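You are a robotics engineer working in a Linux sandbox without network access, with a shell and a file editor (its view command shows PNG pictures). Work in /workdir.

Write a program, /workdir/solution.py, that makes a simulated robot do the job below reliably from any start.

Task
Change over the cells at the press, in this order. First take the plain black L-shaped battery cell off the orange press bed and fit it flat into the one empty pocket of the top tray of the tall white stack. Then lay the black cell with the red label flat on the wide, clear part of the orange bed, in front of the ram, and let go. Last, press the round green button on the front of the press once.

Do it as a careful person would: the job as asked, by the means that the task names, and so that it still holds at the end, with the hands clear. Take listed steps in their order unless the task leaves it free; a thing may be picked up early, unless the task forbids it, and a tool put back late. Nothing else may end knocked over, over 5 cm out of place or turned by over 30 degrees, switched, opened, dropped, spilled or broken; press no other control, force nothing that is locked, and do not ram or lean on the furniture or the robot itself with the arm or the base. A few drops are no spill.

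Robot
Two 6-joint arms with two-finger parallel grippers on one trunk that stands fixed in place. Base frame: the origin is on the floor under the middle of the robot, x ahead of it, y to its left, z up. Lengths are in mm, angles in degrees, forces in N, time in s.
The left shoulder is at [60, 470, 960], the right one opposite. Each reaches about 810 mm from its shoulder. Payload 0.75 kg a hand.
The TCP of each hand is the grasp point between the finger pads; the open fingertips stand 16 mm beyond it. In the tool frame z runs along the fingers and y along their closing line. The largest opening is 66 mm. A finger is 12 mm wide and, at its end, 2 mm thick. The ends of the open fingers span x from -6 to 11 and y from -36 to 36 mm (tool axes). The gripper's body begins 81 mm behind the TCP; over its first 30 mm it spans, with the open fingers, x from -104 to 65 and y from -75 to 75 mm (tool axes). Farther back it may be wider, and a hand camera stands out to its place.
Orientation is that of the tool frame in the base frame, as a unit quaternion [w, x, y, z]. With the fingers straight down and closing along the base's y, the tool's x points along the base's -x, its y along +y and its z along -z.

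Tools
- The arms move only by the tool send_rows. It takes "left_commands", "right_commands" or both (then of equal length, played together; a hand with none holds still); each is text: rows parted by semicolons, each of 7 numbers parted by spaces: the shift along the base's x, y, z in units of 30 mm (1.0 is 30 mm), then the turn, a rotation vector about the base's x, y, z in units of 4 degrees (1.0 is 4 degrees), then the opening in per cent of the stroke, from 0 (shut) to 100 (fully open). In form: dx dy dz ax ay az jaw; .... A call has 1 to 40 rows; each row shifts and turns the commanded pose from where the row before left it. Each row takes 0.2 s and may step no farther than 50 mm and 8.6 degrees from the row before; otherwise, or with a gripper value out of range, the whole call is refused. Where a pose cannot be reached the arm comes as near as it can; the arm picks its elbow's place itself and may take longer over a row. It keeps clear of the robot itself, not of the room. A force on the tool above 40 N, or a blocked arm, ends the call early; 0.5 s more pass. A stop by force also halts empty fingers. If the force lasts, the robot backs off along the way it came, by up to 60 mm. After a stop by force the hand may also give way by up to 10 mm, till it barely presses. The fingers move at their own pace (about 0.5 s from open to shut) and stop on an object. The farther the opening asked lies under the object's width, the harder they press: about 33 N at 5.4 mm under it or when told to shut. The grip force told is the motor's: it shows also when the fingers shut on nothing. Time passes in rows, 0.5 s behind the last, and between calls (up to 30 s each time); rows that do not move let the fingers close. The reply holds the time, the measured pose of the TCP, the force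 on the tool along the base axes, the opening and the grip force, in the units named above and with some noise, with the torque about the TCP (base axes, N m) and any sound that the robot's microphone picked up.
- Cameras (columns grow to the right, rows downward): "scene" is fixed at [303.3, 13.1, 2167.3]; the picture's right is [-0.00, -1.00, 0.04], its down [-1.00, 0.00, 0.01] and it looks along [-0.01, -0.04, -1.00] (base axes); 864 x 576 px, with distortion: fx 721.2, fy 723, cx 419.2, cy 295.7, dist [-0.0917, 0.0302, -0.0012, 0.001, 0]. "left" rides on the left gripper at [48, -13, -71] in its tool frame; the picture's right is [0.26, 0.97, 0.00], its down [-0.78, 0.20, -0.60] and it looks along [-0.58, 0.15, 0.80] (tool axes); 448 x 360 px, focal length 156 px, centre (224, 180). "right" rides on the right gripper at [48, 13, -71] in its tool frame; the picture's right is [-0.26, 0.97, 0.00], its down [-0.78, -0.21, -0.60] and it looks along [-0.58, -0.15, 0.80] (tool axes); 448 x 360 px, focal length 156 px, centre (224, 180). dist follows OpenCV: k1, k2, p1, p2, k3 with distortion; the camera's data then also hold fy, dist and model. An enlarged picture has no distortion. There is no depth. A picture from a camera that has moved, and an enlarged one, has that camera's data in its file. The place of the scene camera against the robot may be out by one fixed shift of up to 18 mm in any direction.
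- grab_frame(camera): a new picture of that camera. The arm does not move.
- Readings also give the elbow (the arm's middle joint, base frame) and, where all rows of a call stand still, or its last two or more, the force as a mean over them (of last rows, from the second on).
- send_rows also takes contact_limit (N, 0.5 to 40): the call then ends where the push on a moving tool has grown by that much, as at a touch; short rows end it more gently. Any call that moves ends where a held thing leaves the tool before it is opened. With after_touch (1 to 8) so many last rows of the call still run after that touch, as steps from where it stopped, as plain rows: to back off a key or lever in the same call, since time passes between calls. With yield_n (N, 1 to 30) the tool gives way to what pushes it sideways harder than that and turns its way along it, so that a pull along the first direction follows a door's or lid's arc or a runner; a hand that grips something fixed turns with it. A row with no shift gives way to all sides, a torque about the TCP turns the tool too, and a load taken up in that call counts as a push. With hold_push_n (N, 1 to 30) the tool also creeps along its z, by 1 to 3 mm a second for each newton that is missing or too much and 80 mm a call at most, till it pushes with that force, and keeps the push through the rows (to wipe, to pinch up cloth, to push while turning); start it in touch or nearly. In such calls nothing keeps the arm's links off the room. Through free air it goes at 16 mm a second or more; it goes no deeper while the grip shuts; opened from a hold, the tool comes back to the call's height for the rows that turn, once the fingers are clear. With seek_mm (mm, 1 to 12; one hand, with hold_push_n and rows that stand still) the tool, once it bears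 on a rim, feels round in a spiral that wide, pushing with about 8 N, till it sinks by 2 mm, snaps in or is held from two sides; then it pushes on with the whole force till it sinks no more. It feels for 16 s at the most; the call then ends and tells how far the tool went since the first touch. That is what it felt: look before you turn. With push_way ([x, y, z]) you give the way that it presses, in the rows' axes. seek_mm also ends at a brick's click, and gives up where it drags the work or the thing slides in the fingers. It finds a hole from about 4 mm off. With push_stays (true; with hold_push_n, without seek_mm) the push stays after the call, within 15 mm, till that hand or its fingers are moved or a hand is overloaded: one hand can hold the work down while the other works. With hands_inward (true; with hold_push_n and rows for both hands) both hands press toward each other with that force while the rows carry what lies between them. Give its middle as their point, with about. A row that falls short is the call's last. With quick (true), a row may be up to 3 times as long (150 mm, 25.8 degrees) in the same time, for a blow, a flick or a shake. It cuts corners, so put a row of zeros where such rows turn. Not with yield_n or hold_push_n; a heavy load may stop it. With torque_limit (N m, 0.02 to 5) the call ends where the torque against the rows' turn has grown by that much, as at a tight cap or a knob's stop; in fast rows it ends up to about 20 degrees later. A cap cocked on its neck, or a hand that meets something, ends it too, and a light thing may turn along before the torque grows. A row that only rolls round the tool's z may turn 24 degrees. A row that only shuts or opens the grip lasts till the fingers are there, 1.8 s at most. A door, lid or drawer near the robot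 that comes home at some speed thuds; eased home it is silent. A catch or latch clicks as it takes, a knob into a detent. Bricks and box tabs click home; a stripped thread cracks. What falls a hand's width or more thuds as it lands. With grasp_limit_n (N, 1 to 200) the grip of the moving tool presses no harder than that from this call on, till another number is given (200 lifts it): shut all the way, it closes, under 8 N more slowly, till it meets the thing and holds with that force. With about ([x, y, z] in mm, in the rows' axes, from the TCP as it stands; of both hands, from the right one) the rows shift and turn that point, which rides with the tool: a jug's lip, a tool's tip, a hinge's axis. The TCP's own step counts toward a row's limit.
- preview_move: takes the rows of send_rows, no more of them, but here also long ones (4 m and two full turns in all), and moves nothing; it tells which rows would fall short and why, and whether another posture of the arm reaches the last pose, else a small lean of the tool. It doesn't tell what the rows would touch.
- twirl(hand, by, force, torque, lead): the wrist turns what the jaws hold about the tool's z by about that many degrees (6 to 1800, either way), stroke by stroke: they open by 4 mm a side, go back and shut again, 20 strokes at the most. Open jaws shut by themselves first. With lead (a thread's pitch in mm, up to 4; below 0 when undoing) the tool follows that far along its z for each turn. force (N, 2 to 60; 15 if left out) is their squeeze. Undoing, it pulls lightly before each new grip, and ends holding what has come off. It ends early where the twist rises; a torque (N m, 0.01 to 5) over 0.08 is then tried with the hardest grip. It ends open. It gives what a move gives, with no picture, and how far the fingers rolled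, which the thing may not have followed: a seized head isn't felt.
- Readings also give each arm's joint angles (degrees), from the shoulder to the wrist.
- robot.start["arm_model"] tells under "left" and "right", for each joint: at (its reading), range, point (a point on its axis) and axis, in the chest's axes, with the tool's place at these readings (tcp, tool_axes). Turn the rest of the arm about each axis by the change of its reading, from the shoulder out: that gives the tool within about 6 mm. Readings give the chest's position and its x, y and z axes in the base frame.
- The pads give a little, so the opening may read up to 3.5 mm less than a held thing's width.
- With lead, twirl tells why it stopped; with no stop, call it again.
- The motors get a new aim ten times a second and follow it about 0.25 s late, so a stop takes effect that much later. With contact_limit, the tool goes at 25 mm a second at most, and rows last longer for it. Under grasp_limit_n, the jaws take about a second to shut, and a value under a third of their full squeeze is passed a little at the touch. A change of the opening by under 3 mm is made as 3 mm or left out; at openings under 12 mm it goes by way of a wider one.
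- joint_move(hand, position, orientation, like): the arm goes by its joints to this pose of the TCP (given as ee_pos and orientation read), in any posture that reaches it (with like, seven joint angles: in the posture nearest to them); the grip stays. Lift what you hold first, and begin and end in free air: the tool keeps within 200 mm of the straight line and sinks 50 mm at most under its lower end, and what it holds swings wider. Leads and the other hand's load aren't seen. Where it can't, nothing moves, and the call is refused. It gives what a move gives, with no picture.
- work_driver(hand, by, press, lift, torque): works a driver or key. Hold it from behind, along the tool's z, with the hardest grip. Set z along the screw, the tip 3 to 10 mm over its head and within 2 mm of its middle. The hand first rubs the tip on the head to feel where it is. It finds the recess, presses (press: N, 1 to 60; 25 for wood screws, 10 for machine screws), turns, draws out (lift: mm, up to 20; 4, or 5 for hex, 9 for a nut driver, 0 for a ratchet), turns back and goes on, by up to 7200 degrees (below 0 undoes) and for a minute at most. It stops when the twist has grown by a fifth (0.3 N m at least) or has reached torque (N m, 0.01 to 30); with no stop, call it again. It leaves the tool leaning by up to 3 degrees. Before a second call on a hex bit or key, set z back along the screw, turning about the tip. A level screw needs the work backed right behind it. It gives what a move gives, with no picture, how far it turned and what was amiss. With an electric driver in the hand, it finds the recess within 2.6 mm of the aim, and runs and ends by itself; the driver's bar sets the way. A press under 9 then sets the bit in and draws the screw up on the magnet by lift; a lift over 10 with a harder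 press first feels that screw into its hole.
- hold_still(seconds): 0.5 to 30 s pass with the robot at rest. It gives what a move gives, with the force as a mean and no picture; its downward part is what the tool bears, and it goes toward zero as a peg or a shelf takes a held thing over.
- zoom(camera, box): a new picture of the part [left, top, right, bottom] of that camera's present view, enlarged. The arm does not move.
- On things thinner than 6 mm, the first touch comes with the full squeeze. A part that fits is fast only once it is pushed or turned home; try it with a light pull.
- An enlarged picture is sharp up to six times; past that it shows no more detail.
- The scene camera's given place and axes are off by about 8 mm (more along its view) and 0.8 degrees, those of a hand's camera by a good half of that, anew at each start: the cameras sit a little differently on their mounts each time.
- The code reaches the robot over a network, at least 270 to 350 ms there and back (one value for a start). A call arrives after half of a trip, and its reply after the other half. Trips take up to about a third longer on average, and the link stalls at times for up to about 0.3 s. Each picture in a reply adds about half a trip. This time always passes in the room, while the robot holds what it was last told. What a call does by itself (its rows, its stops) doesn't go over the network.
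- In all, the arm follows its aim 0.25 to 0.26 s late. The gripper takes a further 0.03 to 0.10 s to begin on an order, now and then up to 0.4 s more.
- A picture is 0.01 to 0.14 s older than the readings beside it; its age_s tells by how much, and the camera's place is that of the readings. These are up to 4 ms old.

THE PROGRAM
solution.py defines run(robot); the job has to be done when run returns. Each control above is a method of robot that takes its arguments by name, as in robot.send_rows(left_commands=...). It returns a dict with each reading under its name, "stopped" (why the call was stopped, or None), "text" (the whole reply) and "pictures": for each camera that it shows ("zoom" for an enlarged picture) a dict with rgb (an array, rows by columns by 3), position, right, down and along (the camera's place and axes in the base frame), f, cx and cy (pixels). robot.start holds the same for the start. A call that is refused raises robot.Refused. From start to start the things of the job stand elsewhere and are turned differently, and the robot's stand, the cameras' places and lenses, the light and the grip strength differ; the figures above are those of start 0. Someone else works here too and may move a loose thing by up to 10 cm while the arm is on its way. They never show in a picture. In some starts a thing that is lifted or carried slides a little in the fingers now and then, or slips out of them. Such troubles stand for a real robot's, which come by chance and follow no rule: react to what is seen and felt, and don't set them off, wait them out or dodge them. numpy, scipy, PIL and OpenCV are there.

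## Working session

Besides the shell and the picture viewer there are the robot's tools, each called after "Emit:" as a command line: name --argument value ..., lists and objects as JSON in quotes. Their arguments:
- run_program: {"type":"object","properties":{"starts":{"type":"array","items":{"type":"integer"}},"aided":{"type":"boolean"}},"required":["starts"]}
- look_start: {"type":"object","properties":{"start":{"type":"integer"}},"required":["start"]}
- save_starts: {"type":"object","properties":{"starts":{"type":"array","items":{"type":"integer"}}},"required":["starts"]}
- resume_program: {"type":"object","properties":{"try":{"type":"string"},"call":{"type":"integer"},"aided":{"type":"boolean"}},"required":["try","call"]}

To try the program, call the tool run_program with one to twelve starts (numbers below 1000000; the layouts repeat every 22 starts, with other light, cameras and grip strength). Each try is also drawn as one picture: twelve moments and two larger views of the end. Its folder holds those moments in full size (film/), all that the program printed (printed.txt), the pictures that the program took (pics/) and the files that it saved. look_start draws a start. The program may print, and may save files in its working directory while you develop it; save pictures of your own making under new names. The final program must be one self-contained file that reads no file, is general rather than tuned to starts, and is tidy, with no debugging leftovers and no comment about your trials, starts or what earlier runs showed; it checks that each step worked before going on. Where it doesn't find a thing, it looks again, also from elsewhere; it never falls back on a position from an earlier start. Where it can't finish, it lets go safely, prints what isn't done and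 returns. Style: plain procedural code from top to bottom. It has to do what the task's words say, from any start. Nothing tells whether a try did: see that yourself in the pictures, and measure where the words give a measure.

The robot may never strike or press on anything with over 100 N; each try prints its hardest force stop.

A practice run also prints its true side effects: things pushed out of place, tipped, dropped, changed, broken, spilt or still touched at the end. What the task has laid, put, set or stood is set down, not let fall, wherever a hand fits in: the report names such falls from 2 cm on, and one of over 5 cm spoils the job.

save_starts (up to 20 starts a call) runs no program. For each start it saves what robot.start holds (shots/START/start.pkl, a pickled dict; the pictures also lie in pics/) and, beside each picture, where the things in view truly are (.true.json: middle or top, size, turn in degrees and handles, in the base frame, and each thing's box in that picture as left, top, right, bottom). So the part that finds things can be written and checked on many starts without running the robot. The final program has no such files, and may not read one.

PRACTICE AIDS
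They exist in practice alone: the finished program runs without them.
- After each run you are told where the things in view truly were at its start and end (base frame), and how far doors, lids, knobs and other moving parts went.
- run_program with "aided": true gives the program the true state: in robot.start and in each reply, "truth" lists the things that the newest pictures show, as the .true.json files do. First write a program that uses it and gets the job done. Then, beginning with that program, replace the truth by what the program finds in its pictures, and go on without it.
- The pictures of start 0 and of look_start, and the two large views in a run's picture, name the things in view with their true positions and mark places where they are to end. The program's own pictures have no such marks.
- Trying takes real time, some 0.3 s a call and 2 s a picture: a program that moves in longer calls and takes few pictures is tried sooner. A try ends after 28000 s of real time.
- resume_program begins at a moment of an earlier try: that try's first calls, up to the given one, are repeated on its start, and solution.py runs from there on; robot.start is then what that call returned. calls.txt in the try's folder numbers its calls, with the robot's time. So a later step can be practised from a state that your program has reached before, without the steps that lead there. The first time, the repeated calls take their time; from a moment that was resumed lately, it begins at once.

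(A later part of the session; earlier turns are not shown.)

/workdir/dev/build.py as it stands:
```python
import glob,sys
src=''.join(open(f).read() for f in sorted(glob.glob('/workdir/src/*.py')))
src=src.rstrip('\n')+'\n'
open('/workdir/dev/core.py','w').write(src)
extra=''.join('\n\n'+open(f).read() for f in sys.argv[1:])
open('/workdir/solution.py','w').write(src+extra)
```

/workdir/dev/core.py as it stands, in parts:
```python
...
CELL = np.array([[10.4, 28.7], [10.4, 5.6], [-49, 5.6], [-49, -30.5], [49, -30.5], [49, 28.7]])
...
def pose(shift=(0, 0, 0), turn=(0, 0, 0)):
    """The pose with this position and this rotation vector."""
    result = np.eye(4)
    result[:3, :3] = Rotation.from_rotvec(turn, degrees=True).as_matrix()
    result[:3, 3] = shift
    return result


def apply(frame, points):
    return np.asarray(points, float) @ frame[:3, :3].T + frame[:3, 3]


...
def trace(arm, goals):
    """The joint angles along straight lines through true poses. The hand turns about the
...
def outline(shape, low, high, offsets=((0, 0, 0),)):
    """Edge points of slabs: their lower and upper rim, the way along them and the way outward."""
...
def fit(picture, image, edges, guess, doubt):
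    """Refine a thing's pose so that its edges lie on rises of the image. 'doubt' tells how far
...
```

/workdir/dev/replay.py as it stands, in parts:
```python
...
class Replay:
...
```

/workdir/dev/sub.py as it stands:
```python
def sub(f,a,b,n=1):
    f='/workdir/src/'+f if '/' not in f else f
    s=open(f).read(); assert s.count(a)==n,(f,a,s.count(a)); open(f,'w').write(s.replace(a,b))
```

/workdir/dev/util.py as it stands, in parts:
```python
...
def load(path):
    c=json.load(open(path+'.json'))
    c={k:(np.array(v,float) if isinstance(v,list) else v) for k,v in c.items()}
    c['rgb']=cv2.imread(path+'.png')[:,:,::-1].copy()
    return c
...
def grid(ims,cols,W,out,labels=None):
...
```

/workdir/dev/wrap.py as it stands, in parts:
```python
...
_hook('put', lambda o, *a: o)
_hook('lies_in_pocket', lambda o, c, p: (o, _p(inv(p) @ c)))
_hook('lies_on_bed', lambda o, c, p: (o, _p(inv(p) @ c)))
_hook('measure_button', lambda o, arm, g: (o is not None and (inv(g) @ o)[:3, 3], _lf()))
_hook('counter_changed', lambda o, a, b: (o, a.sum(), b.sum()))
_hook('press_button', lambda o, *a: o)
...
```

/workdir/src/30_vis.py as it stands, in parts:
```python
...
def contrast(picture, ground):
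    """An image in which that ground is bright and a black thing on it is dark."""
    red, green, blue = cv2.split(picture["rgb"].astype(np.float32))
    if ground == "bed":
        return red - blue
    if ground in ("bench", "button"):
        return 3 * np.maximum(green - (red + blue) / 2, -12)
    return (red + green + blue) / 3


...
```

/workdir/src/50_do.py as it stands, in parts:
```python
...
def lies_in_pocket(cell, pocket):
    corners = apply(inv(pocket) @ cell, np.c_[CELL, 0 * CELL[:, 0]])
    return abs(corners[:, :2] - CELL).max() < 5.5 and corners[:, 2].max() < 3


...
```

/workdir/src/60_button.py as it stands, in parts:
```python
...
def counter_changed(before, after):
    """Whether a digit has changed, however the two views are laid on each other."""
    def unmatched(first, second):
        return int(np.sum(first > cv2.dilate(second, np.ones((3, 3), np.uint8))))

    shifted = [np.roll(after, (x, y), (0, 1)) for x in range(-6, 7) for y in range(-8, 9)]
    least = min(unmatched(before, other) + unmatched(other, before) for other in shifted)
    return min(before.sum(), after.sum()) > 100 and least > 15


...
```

View /workdir/v/a.png

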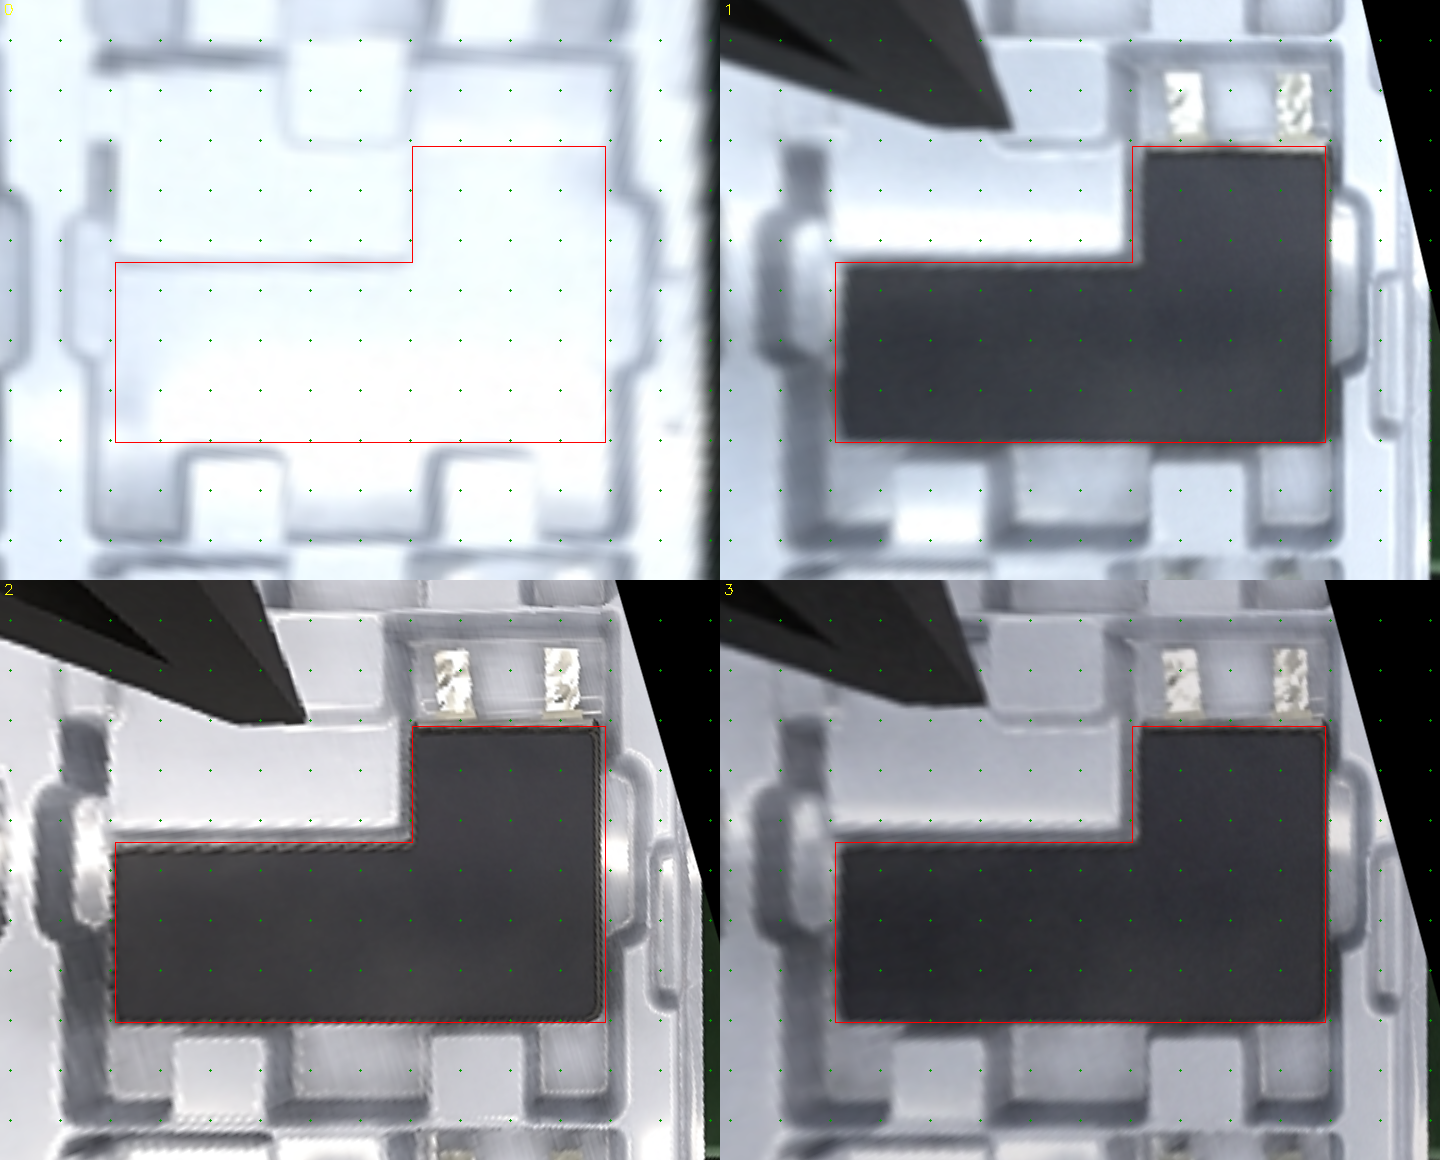

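```bash
cd /workdir; cat > solution.py <<'E'
def run(robot):
    r=robot.grab_frame(camera="left")
    for t in r["truth"]:
        if t["name"] in ("battery cell","top tray middle right pocket"): print({k:v for k,v in t.items() if k not in("box","size")})
E
grep -n "lies_in_pocket" -B8 runs/019_start10/trace.txt | head -24 | cut -c1-150;  grep -n "lies_in_pocket" -B12 runs/019_start11/trace.txt | head -14 | cut -c1-150
```

```text
57- 37 move@96 lT [403.4 247.5 859.7 92. -0.3 0.1] miss [-1. 0.5 0.8 0.2 0. 0.3] w 35.0 e103 F [ 4. -2. 11.]
58- 38 fix tray True [-10.5 2.7 0.1 2.1 1.8 0.9] 0.83/131
59- 39 set_opening@98 40.0 41.6 6.1
60- 40 move@100 l [401.5 246.2 895.5 92. -0.9 0.5] miss [ 0.7 0.3 -1.1 0.3 0.3 0. ] w 39.9 e100 F [ 1. -1. -8.]
61- 41 set_opening@102 66.0 65.8 0.0
62- 41 put True
63- 42 fix tray True [-9. 3.4 -0.9 2.3 2.3 1.4] 0.80/206
64- 42 measure_cell [418.1 248.2 866.3 -87.9 3.8 -1. ] 0.81/81
65: 42 lies_in_pocket np.False_ [-1.1 2. 6.3 0.1 1.1 3.8]
--
79- 51 move@122 l [404.7 246.6 865.1 -88. -0. 9.5] miss [ 0.5 -0.2 0.3 0.1 0.1 -0.2] w 47.6 e105 F [-9. 4. 2.]
80- 52 set_opening@124 0 0.0 24.8
81- 53 set_opening@126 40.0 39.9 0.0
82- 54 move@128 l [407.9 246. 901.8 -88.2 -0.5 9.5] miss [ 0.6 -0.4 0.3 -0.2 -0. -0.2] w 39.9 e102 F [ 1. 0. -9.]
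83- 55 set_opening@130 66.0 66.1 0.0
84- 55 pick False
85- 56 fix tray True [-9.5 5.7 -1.7 2.1 2.6 0.7] 0.81/109
86- 56 measure_cell [415. 247.2 860.1 -87.8 0.2 0.7] 0.91/91
87: 56 lies_in_pocket True [-0.2 -1.1 0.1 0.2 -0.7 0.2]
46- 25 fix tray True [-23. 10.7 1.3 0.9 -0.1 -2.2] 0.95/130
47- 26 move@71 l [391.9 261.5 874.7 92.3 -0.4 -8.6] miss [-1.2 -0.7 -0.5 -0.2 -0.2 0. ] w 35.0 e95 F [ 1. -0. 4.]
48- 27 fix tray True [-23. 10.5 1.1 1. -0.1 -2.2] 0.79/120
49- 28 move@73 lT [391.7 261.4 860.9 92.4 -0.6 -8.1] miss [ 0.7 -0.3 3.8 -0. -0.1 0.1] w 35.0 e96 F [ 4. -3. 10.]
50- 29 fix tray True [-22.8 10.4 1. 0.8 -0.2 -2.2] 0.80/116
51- 30 set_opening@76 40.0 40.1 0.4
52- 31 move@78 l [393.3 260.8 899.5 92.6 -1.1 -7.7] miss [ 0.8 0. 2. 0.2 -0.2 -0. ] w 39.8 e93 F [ -2. 2. -10.]
53- 32 set_opening@80 66.0 66.0 0.0
54- 32 put True
55- 33 fix tray True [-23.1 10.5 1.7 0.9 -0.2 -2.3] 0.84/234
56- 33 measure_cell None 0.69/69
57- 33 measure_cell [406.5 260.4 867.1 -86.5 1.7 7.4] 0.71/71
58: 33 lies_in_pocket np.False_ [ 1.7 2.3 7.1 1.5 -7.3 2. ]
--
```

Emit:
resume_program --try "019_start15" --call 37 --aided true

```text
start 15: the program ran to its end; ended at 83 s after 1 calls; force stops 0; side effects: none; picture: runs/020_start15/film.png
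truly, at the start (base frame, mm): battery cell middle [427.0, 64.0, 877.0], turned -113.0 degrees; top tray middle right pocket top [429.0, 251.0, 860.0], turned -89.0 degrees; red-flagged battery cell middle [390.0, -290.0, 762.0], turned -90.0 degrees; orange press bed top [425.0, 48.0, 875.0], turned -90.0 degrees; green press button middle [368.0, -60.0, 836.0], slid to -0.0 (shut 0.0, open 3.0); cell tabs middle [449.0, 21.0, 878.0], turned to 18.0 degrees (shut 0.0, open 20.0); press power switch middle [348.0, -70.0, 789.0], turned to 22.0 degrees (shut -22.0, open 22.0); press ram middle [529.0, 0.0, 931.0], slid to 0.0 (shut 0.0, open 10.0); battery cell middle [330.0, 249.0, 862.0], turned -89.0 degrees; cell tabs middle [368.0, 219.0, 863.0], turned to 12.7 degrees (shut 0.0, open 20.0); cell tabs middle [427.0, -321.0, 762.0], turned to -0.0 degrees (shut 0.0, open 20.0); battery cell middle [327.0, 372.0, 862.0], turned -89.0 degrees; cell tray middle [426.0, 313.0, 861.0], turned -89.0 degrees; cell tray middle [426.0, 313.0, 852.0], turned -89.0 degrees; cell tray middle [426.0, 313.0, 842.0], turned -89.0 degrees; cell tray middle [426.0, 313.0, 833.0], turned -89.0 degrees
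truly, at the end (base frame, mm): battery cell middle [429.0, 249.0, 862.0], turned -89.0 degrees; top tray middle right pocket top [430.0, 250.0, 860.0], turned -89.0 degrees; red-flagged battery cell middle [390.0, -290.0, 762.0], turned -90.0 degrees; orange press bed top [425.0, 48.0, 875.0], turned -90.0 degrees; green press button middle [368.0, -60.0, 836.0], slid to -0.0 (shut 0.0, open 3.0); cell tabs middle [467.0, 219.0, 863.0], turned to 17.4 degrees (shut 0.0, open 20.0); cell tabs middle [368.0, 218.0, 863.0], turned to 12.7 degrees (shut 0.0, open 20.0); cell tray middle [427.0, 312.0, 861.0], turned -89.0 degrees; cell tray middle [427.0, 312.0, 852.0], turned -88.0 degrees; cell tray middle [426.0, 313.0, 842.0], turned -89.0 degrees; cell tray middle [426.0, 312.0, 833.0], turned -89.0 degrees; battery cell middle [330.0, 248.0, 862.0], turned -89.0 degrees; battery cell middle [529.0, 252.0, 862.0], turned -89.0 degrees; cell tray middle [426.0, 313.0, 823.0], turned -89.0 degrees; cell tabs middle [464.0, 344.0, 863.0], turned to 17.3 degrees (shut 0.0, open 20.0); cell tabs middle [365.0, 342.0, 863.0], turned to 17.3 degrees (shut 0.0, open 20.0)
truly, parts that move: green press button slides from 0 (shut) to 3 (open) mm: -0 at the start, -0 to -0 on the way, -0 at the end; cell tabs turns from 0 (shut) to 20 (open) degrees: 18 at the start, 18 to 18 on the way, 18 at the end; press power switch turns from -22 (shut) to 22 (open) degrees: 22 at the start, 22 to 22 on the way, 22 at the end; press ram slides from 0 (shut) to 10 (open) mm: 0 at the start, 0 to 0 on the way, 0 at the end; cell tabs turns from 0 (shut) to 20 (open) degrees: 12.7 at the start, 12.7 to 12.7 on the way, 12.7 at the end; cell tabs turns from 0 (shut) to 20 (open) degrees: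 -0 at the start, -0 to -0 on the way, -0 at the end; cell tabs turns from 0 (shut) to 20 (open) degrees: 17.4 at the start, 17.4 to 17.4 on the way, 17.4 at the end; cell tabs turns from 0 (shut) to 20 (open) degrees: 17.4 at the start, 17.4 to 17.4 on the way, 17.4 at the end
{'name': 'battery cell', 'centre': [429.0, 249.0, 862.0], 'yaw': -89.0, 'tilt': 0, 'foot_top_z': [860.0, 864.0]}
{'name': 'top tray middle right pocket', 'top': [430.0, 250.0, 860.0], 'yaw': -89.0}
{'name': 'battery cell', 'centre': [330.0, 248.0, 862.0], 'yaw': -89.0, 'tilt': 0, 'foot_top_z': [860.0, 864.0]}
{'name': 'battery cell', 'centre': [529.0, 252.0, 862.0], 'yaw': -89.0, 'tilt': 0, 'foot_top_z': [860.0, 864.0]}
```

Emit:
resume_program --try "019_start10" --call 42 --aided true

```text
start 10: the program ran to its end; ended at 104 s after 1 calls; force stops 0; side effects: none; picture: runs/021_start10/film.png
truly, at the start (base frame, mm): battery cell middle [417.0, 66.0, 877.0], turned -15.0 degrees; top tray middle right pocket top [429.0, 251.0, 860.0], turned -89.0 degrees; red-flagged battery cell middle [390.0, -290.0, 762.0], turned -90.0 degrees; orange press bed top [425.0, 48.0, 875.0], turned -90.0 degrees; green press button middle [368.0, -60.0, 836.0], slid to -0.0 (shut 0.0, open 3.0); cell tabs middle [368.0, 219.0, 863.0], turned to 12.7 degrees (shut 0.0, open 20.0); cell tabs middle [457.0, 93.0, 878.0], turned to 18.0 degrees (shut 0.0, open 20.0); battery cell middle [330.0, 249.0, 862.0], turned -89.0 degrees; press ram middle [529.0, 0.0, 931.0], slid to 0.0 (shut 0.0, open 10.0); cell tray middle [426.0, 313.0, 861.0], turned -89.0 degrees; cell tabs middle [364.0, 343.0, 863.0], turned to 17.4 degrees (shut 0.0, open 20.0); cell tray middle [426.0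, 313.0, 852.0], turned -89.0 degrees; battery cell middle [527.0, 253.0, 862.0], turned -89.0 degrees; cell tray middle [426.0, 313.0, 842.0], turned -89.0 degrees; cell tray middle [426.0, 313.0, 833.0], turned -89.0 degrees; battery cell middle [327.0, 373.0, 862.0], turned -88.0 degrees
truly, at the end (base frame, mm): battery cell middle [427.0, 251.0, 862.0], turned -89.0 degrees; top tray middle right pocket top [429.0, 251.0, 860.0], turned -89.0 degrees; red-flagged battery cell middle [390.0, -290.0, 762.0], turned -90.0 degrees; orange press bed top [425.0, 48.0, 875.0], turned -90.0 degrees; cell tabs middle [465.0, 221.0, 863.0], turned to 17.4 degrees (shut 0.0, open 20.0); cell tabs middle [367.0, 219.0, 863.0], turned to 12.6 degrees (shut 0.0, open 20.0); cell tray middle [426.0, 313.0, 861.0], turned -89.0 degrees; cell tray middle [427.0, 312.0, 852.0], turned -88.0 degrees; cell tray middle [426.0, 313.0, 842.0], turned -88.0 degrees; cell tray middle [426.0, 312.0, 833.0], turned -89.0 degrees; battery cell middle [329.0, 249.0, 862.0], turned -89.0 degrees; cell tray middle [426.0, 313.0, 823.0], turned -89.0 degrees; cell tabs middle [364.0, 343.0, 863.0], turned to 17.4 degrees (shut 0.0, open 20.0); cell tabs middle [463.0, 345.0, 863.0], turned to 17.3 degrees (shut 0.0, open 20.0); cell tray middle [426.0, 313.0, 814.0], turned -88.0 degrees; battery cell middle [527.0, 253.0, 862.0], turned -89.0 degrees
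truly, parts that move: green press button slides from 0 (shut) to 3 (open) mm: -0 at the start, -0 to -0 on the way, -0 at the end; cell tabs turns from 0 (shut) to 20 (open) degrees: 12.7 at the start, 12.7 to 12.7 on the way, 12.7 at the end; cell tabs turns from 0 (shut) to 20 (open) degrees: 18 at the start, 18 to 18 on the way, 18 at the end; press ram slides from 0 (shut) to 10 (open) mm: 0 at the start, 0 to 0 on the way, 0 at the end; cell tabs turns from 0 (shut) to 20 (open) degrees: 17.4 at the start, 17.4 to 17.4 on the way, 17.4 at the end; press power switch turns from -22 (shut) to 22 (open) degrees: 22 at the start, 22 to 22 on the way, 22 at the end; cell tabs turns from 0 (shut) to 20 (open) degrees: 17.4 at the start, 17.3 to 17.4 on the way, 17.3 at the end; cell tabs turns from 0 (shut) to 20 (open) degrees: 16.5 at the start, 16.5 to 16.5 on the way, 16.5 at the end
{'name': 'battery cell', 'centre': [427.0, 251.0, 862.0], 'yaw': -89.0, 'tilt': 0, 'foot_top_z': [860.0, 864.0]}
{'name': 'top tray middle right pocket', 'top': [429.0, 251.0, 860.0], 'yaw': -89.0}
{'name': 'battery cell', 'centre': [329.0, 249.0, 862.0], 'yaw': -89.0, 'tilt': 0, 'foot_top_z': [860.0, 864.0]}
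```

```bash
cd /workdir; python3 dev/build.py dev/wrap.py; cat > dev/t22.py <<'E'
# collects post-placement pictures of the pocket
from replay import *
import re,os
data=[]
for d in sorted(glob.glob('runs/01[239]_*'))+sorted(glob.glob('runs/02[2-9]_*')):
    run=d.split('/')[-1]
    if not os.path.exists(d+'/trace.txt'): continue
    T=open(d+'/trace.txt').read()
    calls=[int(m) for m in re.findall(r'(\d+) lies_in_pocket',T)]
    if not calls: continue
    G={'__name__':'sol'};exec(compile(open(d+'/solution.py').read(),'s','exec'),G)
    R=Replay.__new__(Replay);R.start,R.log=pickle.load(open(d+'/log.pkl','rb'));R.k=0;R.upto=max(calls)+1
    keep={}
    old=G['visit_tray']
    def vt(*a): keep['tray']=old(*a); return keep['tray']
    G['visit_tray']=vt
    try:G['run'](R)
    except End:pass
    for c in calls:
        p=[f for f in G['_FITS'] if f[0]==c][0][1]
        data.append((run,c,p,keep['tray']))
pickle.dump(data,open('dev/pocket.pkl','wb')); print(len(data))
E
python3 dev/t22.py >/dev/null; cat > dev/t23.py <<'E'
from util import *
import sys; sys.path.insert(0,'dev')
import core as C
np.set_printoptions(precision=1,suppress=True,linewidth=200)
E=C.outline(C.CELL,*C.CELL_RIMS)
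def gray(p): return p['rgb'].astype(np.float32).mean(2)
V={'gray':gray,'log':lambda p:100*np.log(gray(p)+10),'cap':lambda p:np.minimum(gray(p),0.55*np.percentile(gray(p),97))}
for run,c,p,tray in pickle.load(open('dev/pocket.pkl','rb')):
    P=tray['pose']@C.pose(tray['pocket']); s=''
    for n,f in V.items():
        im=f(p); q=dict(p)
        seen,sh,cnt=C.fit(q,im,tray['edges'],tray['pose'],[4,4,4,2,2,2])
        if sh<.7: seen,sh,cnt=max([(seen,sh,cnt),C.fit(q,im,tray['edges'],tray['pose'],[8,8,5,3,3,3])],key=lambda r:r[2])
        q['eye']=tray['pose']@np.linalg.inv(seen)@q['eye']
        cell,s2,c2=C.fit(q,im,E,P,[4,4,3,2,2,2])
        k=C.apply(np.linalg.inv(P)@cell,np.c_[C.CELL,0*C.CELL[:,0]])
        s+=' | %s %.2f %.2f xy%4.1f%5.1f z%5.1f%5.1f'%(n,sh,s2,*(np.linalg.inv(P)@cell)[:2,3],k[:,2].min(),k[:,2].max())
    print('%-12s %2d'%(run,c),s)
E
PYTHONPATH=$PYTHONPATH:dev python3 dev/t23.py
```

```text
012_start0   31  | gray 0.81 0.89 xy-0.4  0.8 z -0.7 -0.3 | log 0.91 0.90 xy-0.3  0.5 z -1.1 -0.5 | cap 0.92 0.91 xy-0.4  0.4 z -1.2 -0.4
012_start2   34  | gray 0.71 0.90 xy 1.1 -2.1 z -1.1 -0.1 | log 0.78 0.92 xy 0.9 -1.3 z -1.0 -0.1 | cap 0.82 1.00 xy 0.9 -1.2 z -1.0 -0.1
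012_start8   41  | gray 0.85 0.90 xy-2.5 -1.2 z -2.1 -0.8 | log 0.76 0.96 xy-2.7 -1.5 z -3.0 -0.9 | cap 0.71 0.97 xy-2.7 -1.7 z -3.1 -1.1
013_start1   33  | gray 0.83 0.86 xy 1.1 -0.9 z -1.0 -0.6 | log 0.84 0.95 xy 1.2 -0.6 z -1.7 -0.6 | cap 0.85 1.00 xy 1.1 -0.7 z -1.4 -0.5
013_start10  34  | gray 0.83 0.15 xy-2.3 -1.4 z -3.8 -2.0 | log 0.92 0.13 xy-2.3 -0.7 z -1.1 -1.0 | cap 0.92 0.07 xy-2.2 -0.6 z -0.9 -0.7
013_start10  53  | gray 0.79 0.90 xy 0.8 -1.9 z -1.3  0.3 | log 0.86 0.97 xy 0.6 -1.4 z -1.3  0.4 | cap 0.89 1.00 xy 0.6 -1.3 z -1.0  0.3
013_start11  33  | gray 0.87 0.74 xy 0.1 -0.9 z -2.7 -0.6 | log 0.85 0.88 xy 0.1 -1.1 z -3.6 -0.6 | cap 0.74 0.89 xy 0.4 -1.1 z -3.4 -0.7
013_start12  37  | gray 0.81 0.90 xy-0.7 -0.7 z -0.1  0.8 | log 0.80 0.99 xy-0.9  0.9 z -0.8  0.5 | cap 0.82 0.93 xy-0.7  1.4 z -1.4  0.2
013_start3   34  | gray 0.78 0.77 xy 0.9 -0.5 z -3.0  0.5 | log 0.83 0.89 xy 0.9 -0.4 z -4.3  0.3 | cap 0.85 0.87 xy 0.7 -0.4 z -4.9 -0.2
013_start4   37  | gray 0.83 0.85 xy-0.2 -1.3 z -0.4  0.4 | log 0.84 0.89 xy-0.2 -1.1 z -1.0  0.4 | cap 0.90 0.99 xy-0.2 -1.0 z -1.4  0.3
013_start5   39  | gray 0.79 0.85 xy 0.1 -1.7 z -2.5 -1.2 | log 0.86 0.93 xy 1.2 -1.0 z -3.4 -0.7 | cap 0.81 0.99 xy 1.0 -1.0 z -2.6 -1.0
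013_start6   33  | gray 0.87 0.93 xy-0.3 -1.4 z -1.7  0.2 | log 0.88 0.95 xy-0.3 -1.2 z -2.2  0.1 | cap 0.90 0.94 xy-0.2 -1.0 z -2.8  0.0
013_start7   49  | gray 0.86 0.70 xy-0.7  1.2 z  4.7  5.7 | log 0.82 0.82 xy 0.1 -0.6 z -4.1 -0.5 | cap 0.70 0.89 xy-0.2 -0.5 z -4.5 -0.9
013_start7   63  | gray 0.81 0.96 xy-0.4  2.2 z -2.9 -0.7 | log 0.87 0.97 xy-0.5  2.1 z -4.5 -0.7 | cap 0.80 0.98 xy 0.1  2.1 z -5.3 -1.1
013_start9   47  | gray 0.76 0.94 xy-1.0 -0.9 z -2.1 -0.7 | log 0.80 1.00 xy-1.0 -1.4 z -3.3 -0.7 | cap 0.71 0.99 xy-0.7 -1.6 z -2.9 -0.8
019_start10  42  | gray 0.80 0.81 xy-1.1  2.0 z  3.5  9.3 | log 0.87 0.98 xy-0.7 -0.5 z -2.9 -0.5 | cap 0.90 0.99 xy-0.7 -0.4 z -2.7 -0.5
019_start10  56  | gray 0.81 0.92 xy-0.2 -1.1 z -0.8  0.8 | log 0.82 0.96 xy 0.4 -0.9 z -0.5  0.4 | cap 0.78 0.99 xy 0.3 -0.9 z -0.4  0.4
019_start11  33  | gray 0.84 0.70 xy 1.0  2.3 z  7.5  8.8 | log 0.89 0.88 xy 0.8 -0.5 z -3.6 -0.5 | cap 0.89 0.86 xy 0.9 -0.4 z -3.4 -0.6
019_start11  40  | gray 0.87 0.96 xy 1.2 -0.1 z -0.7 -0.4 | log 0.89 1.00 xy 1.2 -0.3 z -0.9  0.1 | cap 0.87 0.96 xy 1.6 -0.1 z -1.9 -0.2
019_start13  33  | gray 0.85 0.14 xy-0.3 -0.3 z -0.6 -0.3 | log 0.89 0.12 xy-0.1 -0.4 z -1.0 -0.6 | cap 0.91 0.04 xy-1.6  3.3 z  0.9  1.1
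019_start13  46  | gray 0.85 0.28 xy-0.9 -2.3 z  0.2  2.4 | log 0.87 0.22 xy-1.6 -2.1 z -0.3  0.0 | cap 0.89 0.12 xy-1.8 -2.0 z -0.3  0.1
019_start13  70  | gray 0.78 0.90 xy 0.7 -0.6 z -2.7 -0.6 | log 0.86 0.99 xy 0.5 -0.7 z -3.8 -0.6 | cap 0.90 0.99 xy 0.5 -0.7 z -4.1 -0.5
019_start14  38  | gray 0.78 0.87 xy-0.4 -0.3 z -0.9  0.2 | log 0.88 0.96 xy-0.5 -0.2 z -1.9  0.4 | cap 0.90 0.98 xy-0.4 -0.4 z -1.7  0.3
019_start15  37  | gray 0.84 0.84 xy 1.8  1.4 z  0.1  8.4 | log 0.78 0.94 xy 1.0 -0.9 z -4.2 -0.8 | cap 0.70 0.87 xy 0.9 -1.0 z -3.6 -0.8
019_start15  55  | gray 0.91 0.88 xy 1.2 -2.6 z -1.3  1.3 | log 0.88 0.83 xy 1.5 -2.2 z -2.4  0.7 | cap 0.67 0.79 xy 1.6 -1.7 z -2.5  1.3
019_start16  36  | gray 0.81 0.85 xy 0.2 -0.9 z -3.5 -0.6 | log 0.87 0.95 xy 0.2 -0.8 z -4.4 -0.9 | cap 0.86 0.92 xy-0.1 -0.6 z -5.5 -0.8
```

```bash
cd /workdir; python3 - <<'E'
import sys; sys.path.insert(0,'dev')
from sub import sub
sub('30_vis.py','    return (red + green + blue) / 3\n','    return 100 * np.log((red + green + blue) / 3 + 10)\n')
sub('50_do.py','< 5.5 and corners[:, 2].max() < 3','< 5.5 and corners[:, 2].max() < 2.2')
sub('60_button.py','return min(before.sum(), after.sum()) > 100 and least > 15','return min(before.sum(), after.sum()) > 100 and least > 15')
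E
sed -i "s/_hook('counter_changed', lambda o, a, b: (o, a.sum(), b.sum()))/_hook('counter_changed', lambda o, a, b: (bool(o), int(a.sum()), int(b.sum())))/; s/lambda o, c, p: (o, /lambda o, c, p: (bool(o), /" dev/wrap.py
python3 dev/build.py dev/wrap.py; cat > dev/t24.py <<'E'
# counter views before and after the press
from util import *
import sys,re
ims=[];lab=[]
for d in sorted(sum([glob.glob(f'runs/{r}_*') for r in sys.argv[1:]],[]),key=lambda s:int(s.split('start')[-1])):
    s,log=pickle.load(open(d+'/log.pkl','rb'))
    z=[l[2]['pictures']['zoom']['rgb'] for l in log if l[0]=='zoom']
    ims.append(np.ascontiguousarray(z[-1][::-1,::-1])); lab.append(d.split('start')[-1])
grid(ims,6,200,'v/a.png',lab)
E
python3 dev/t24.py 019
```

```text
(no output)
```

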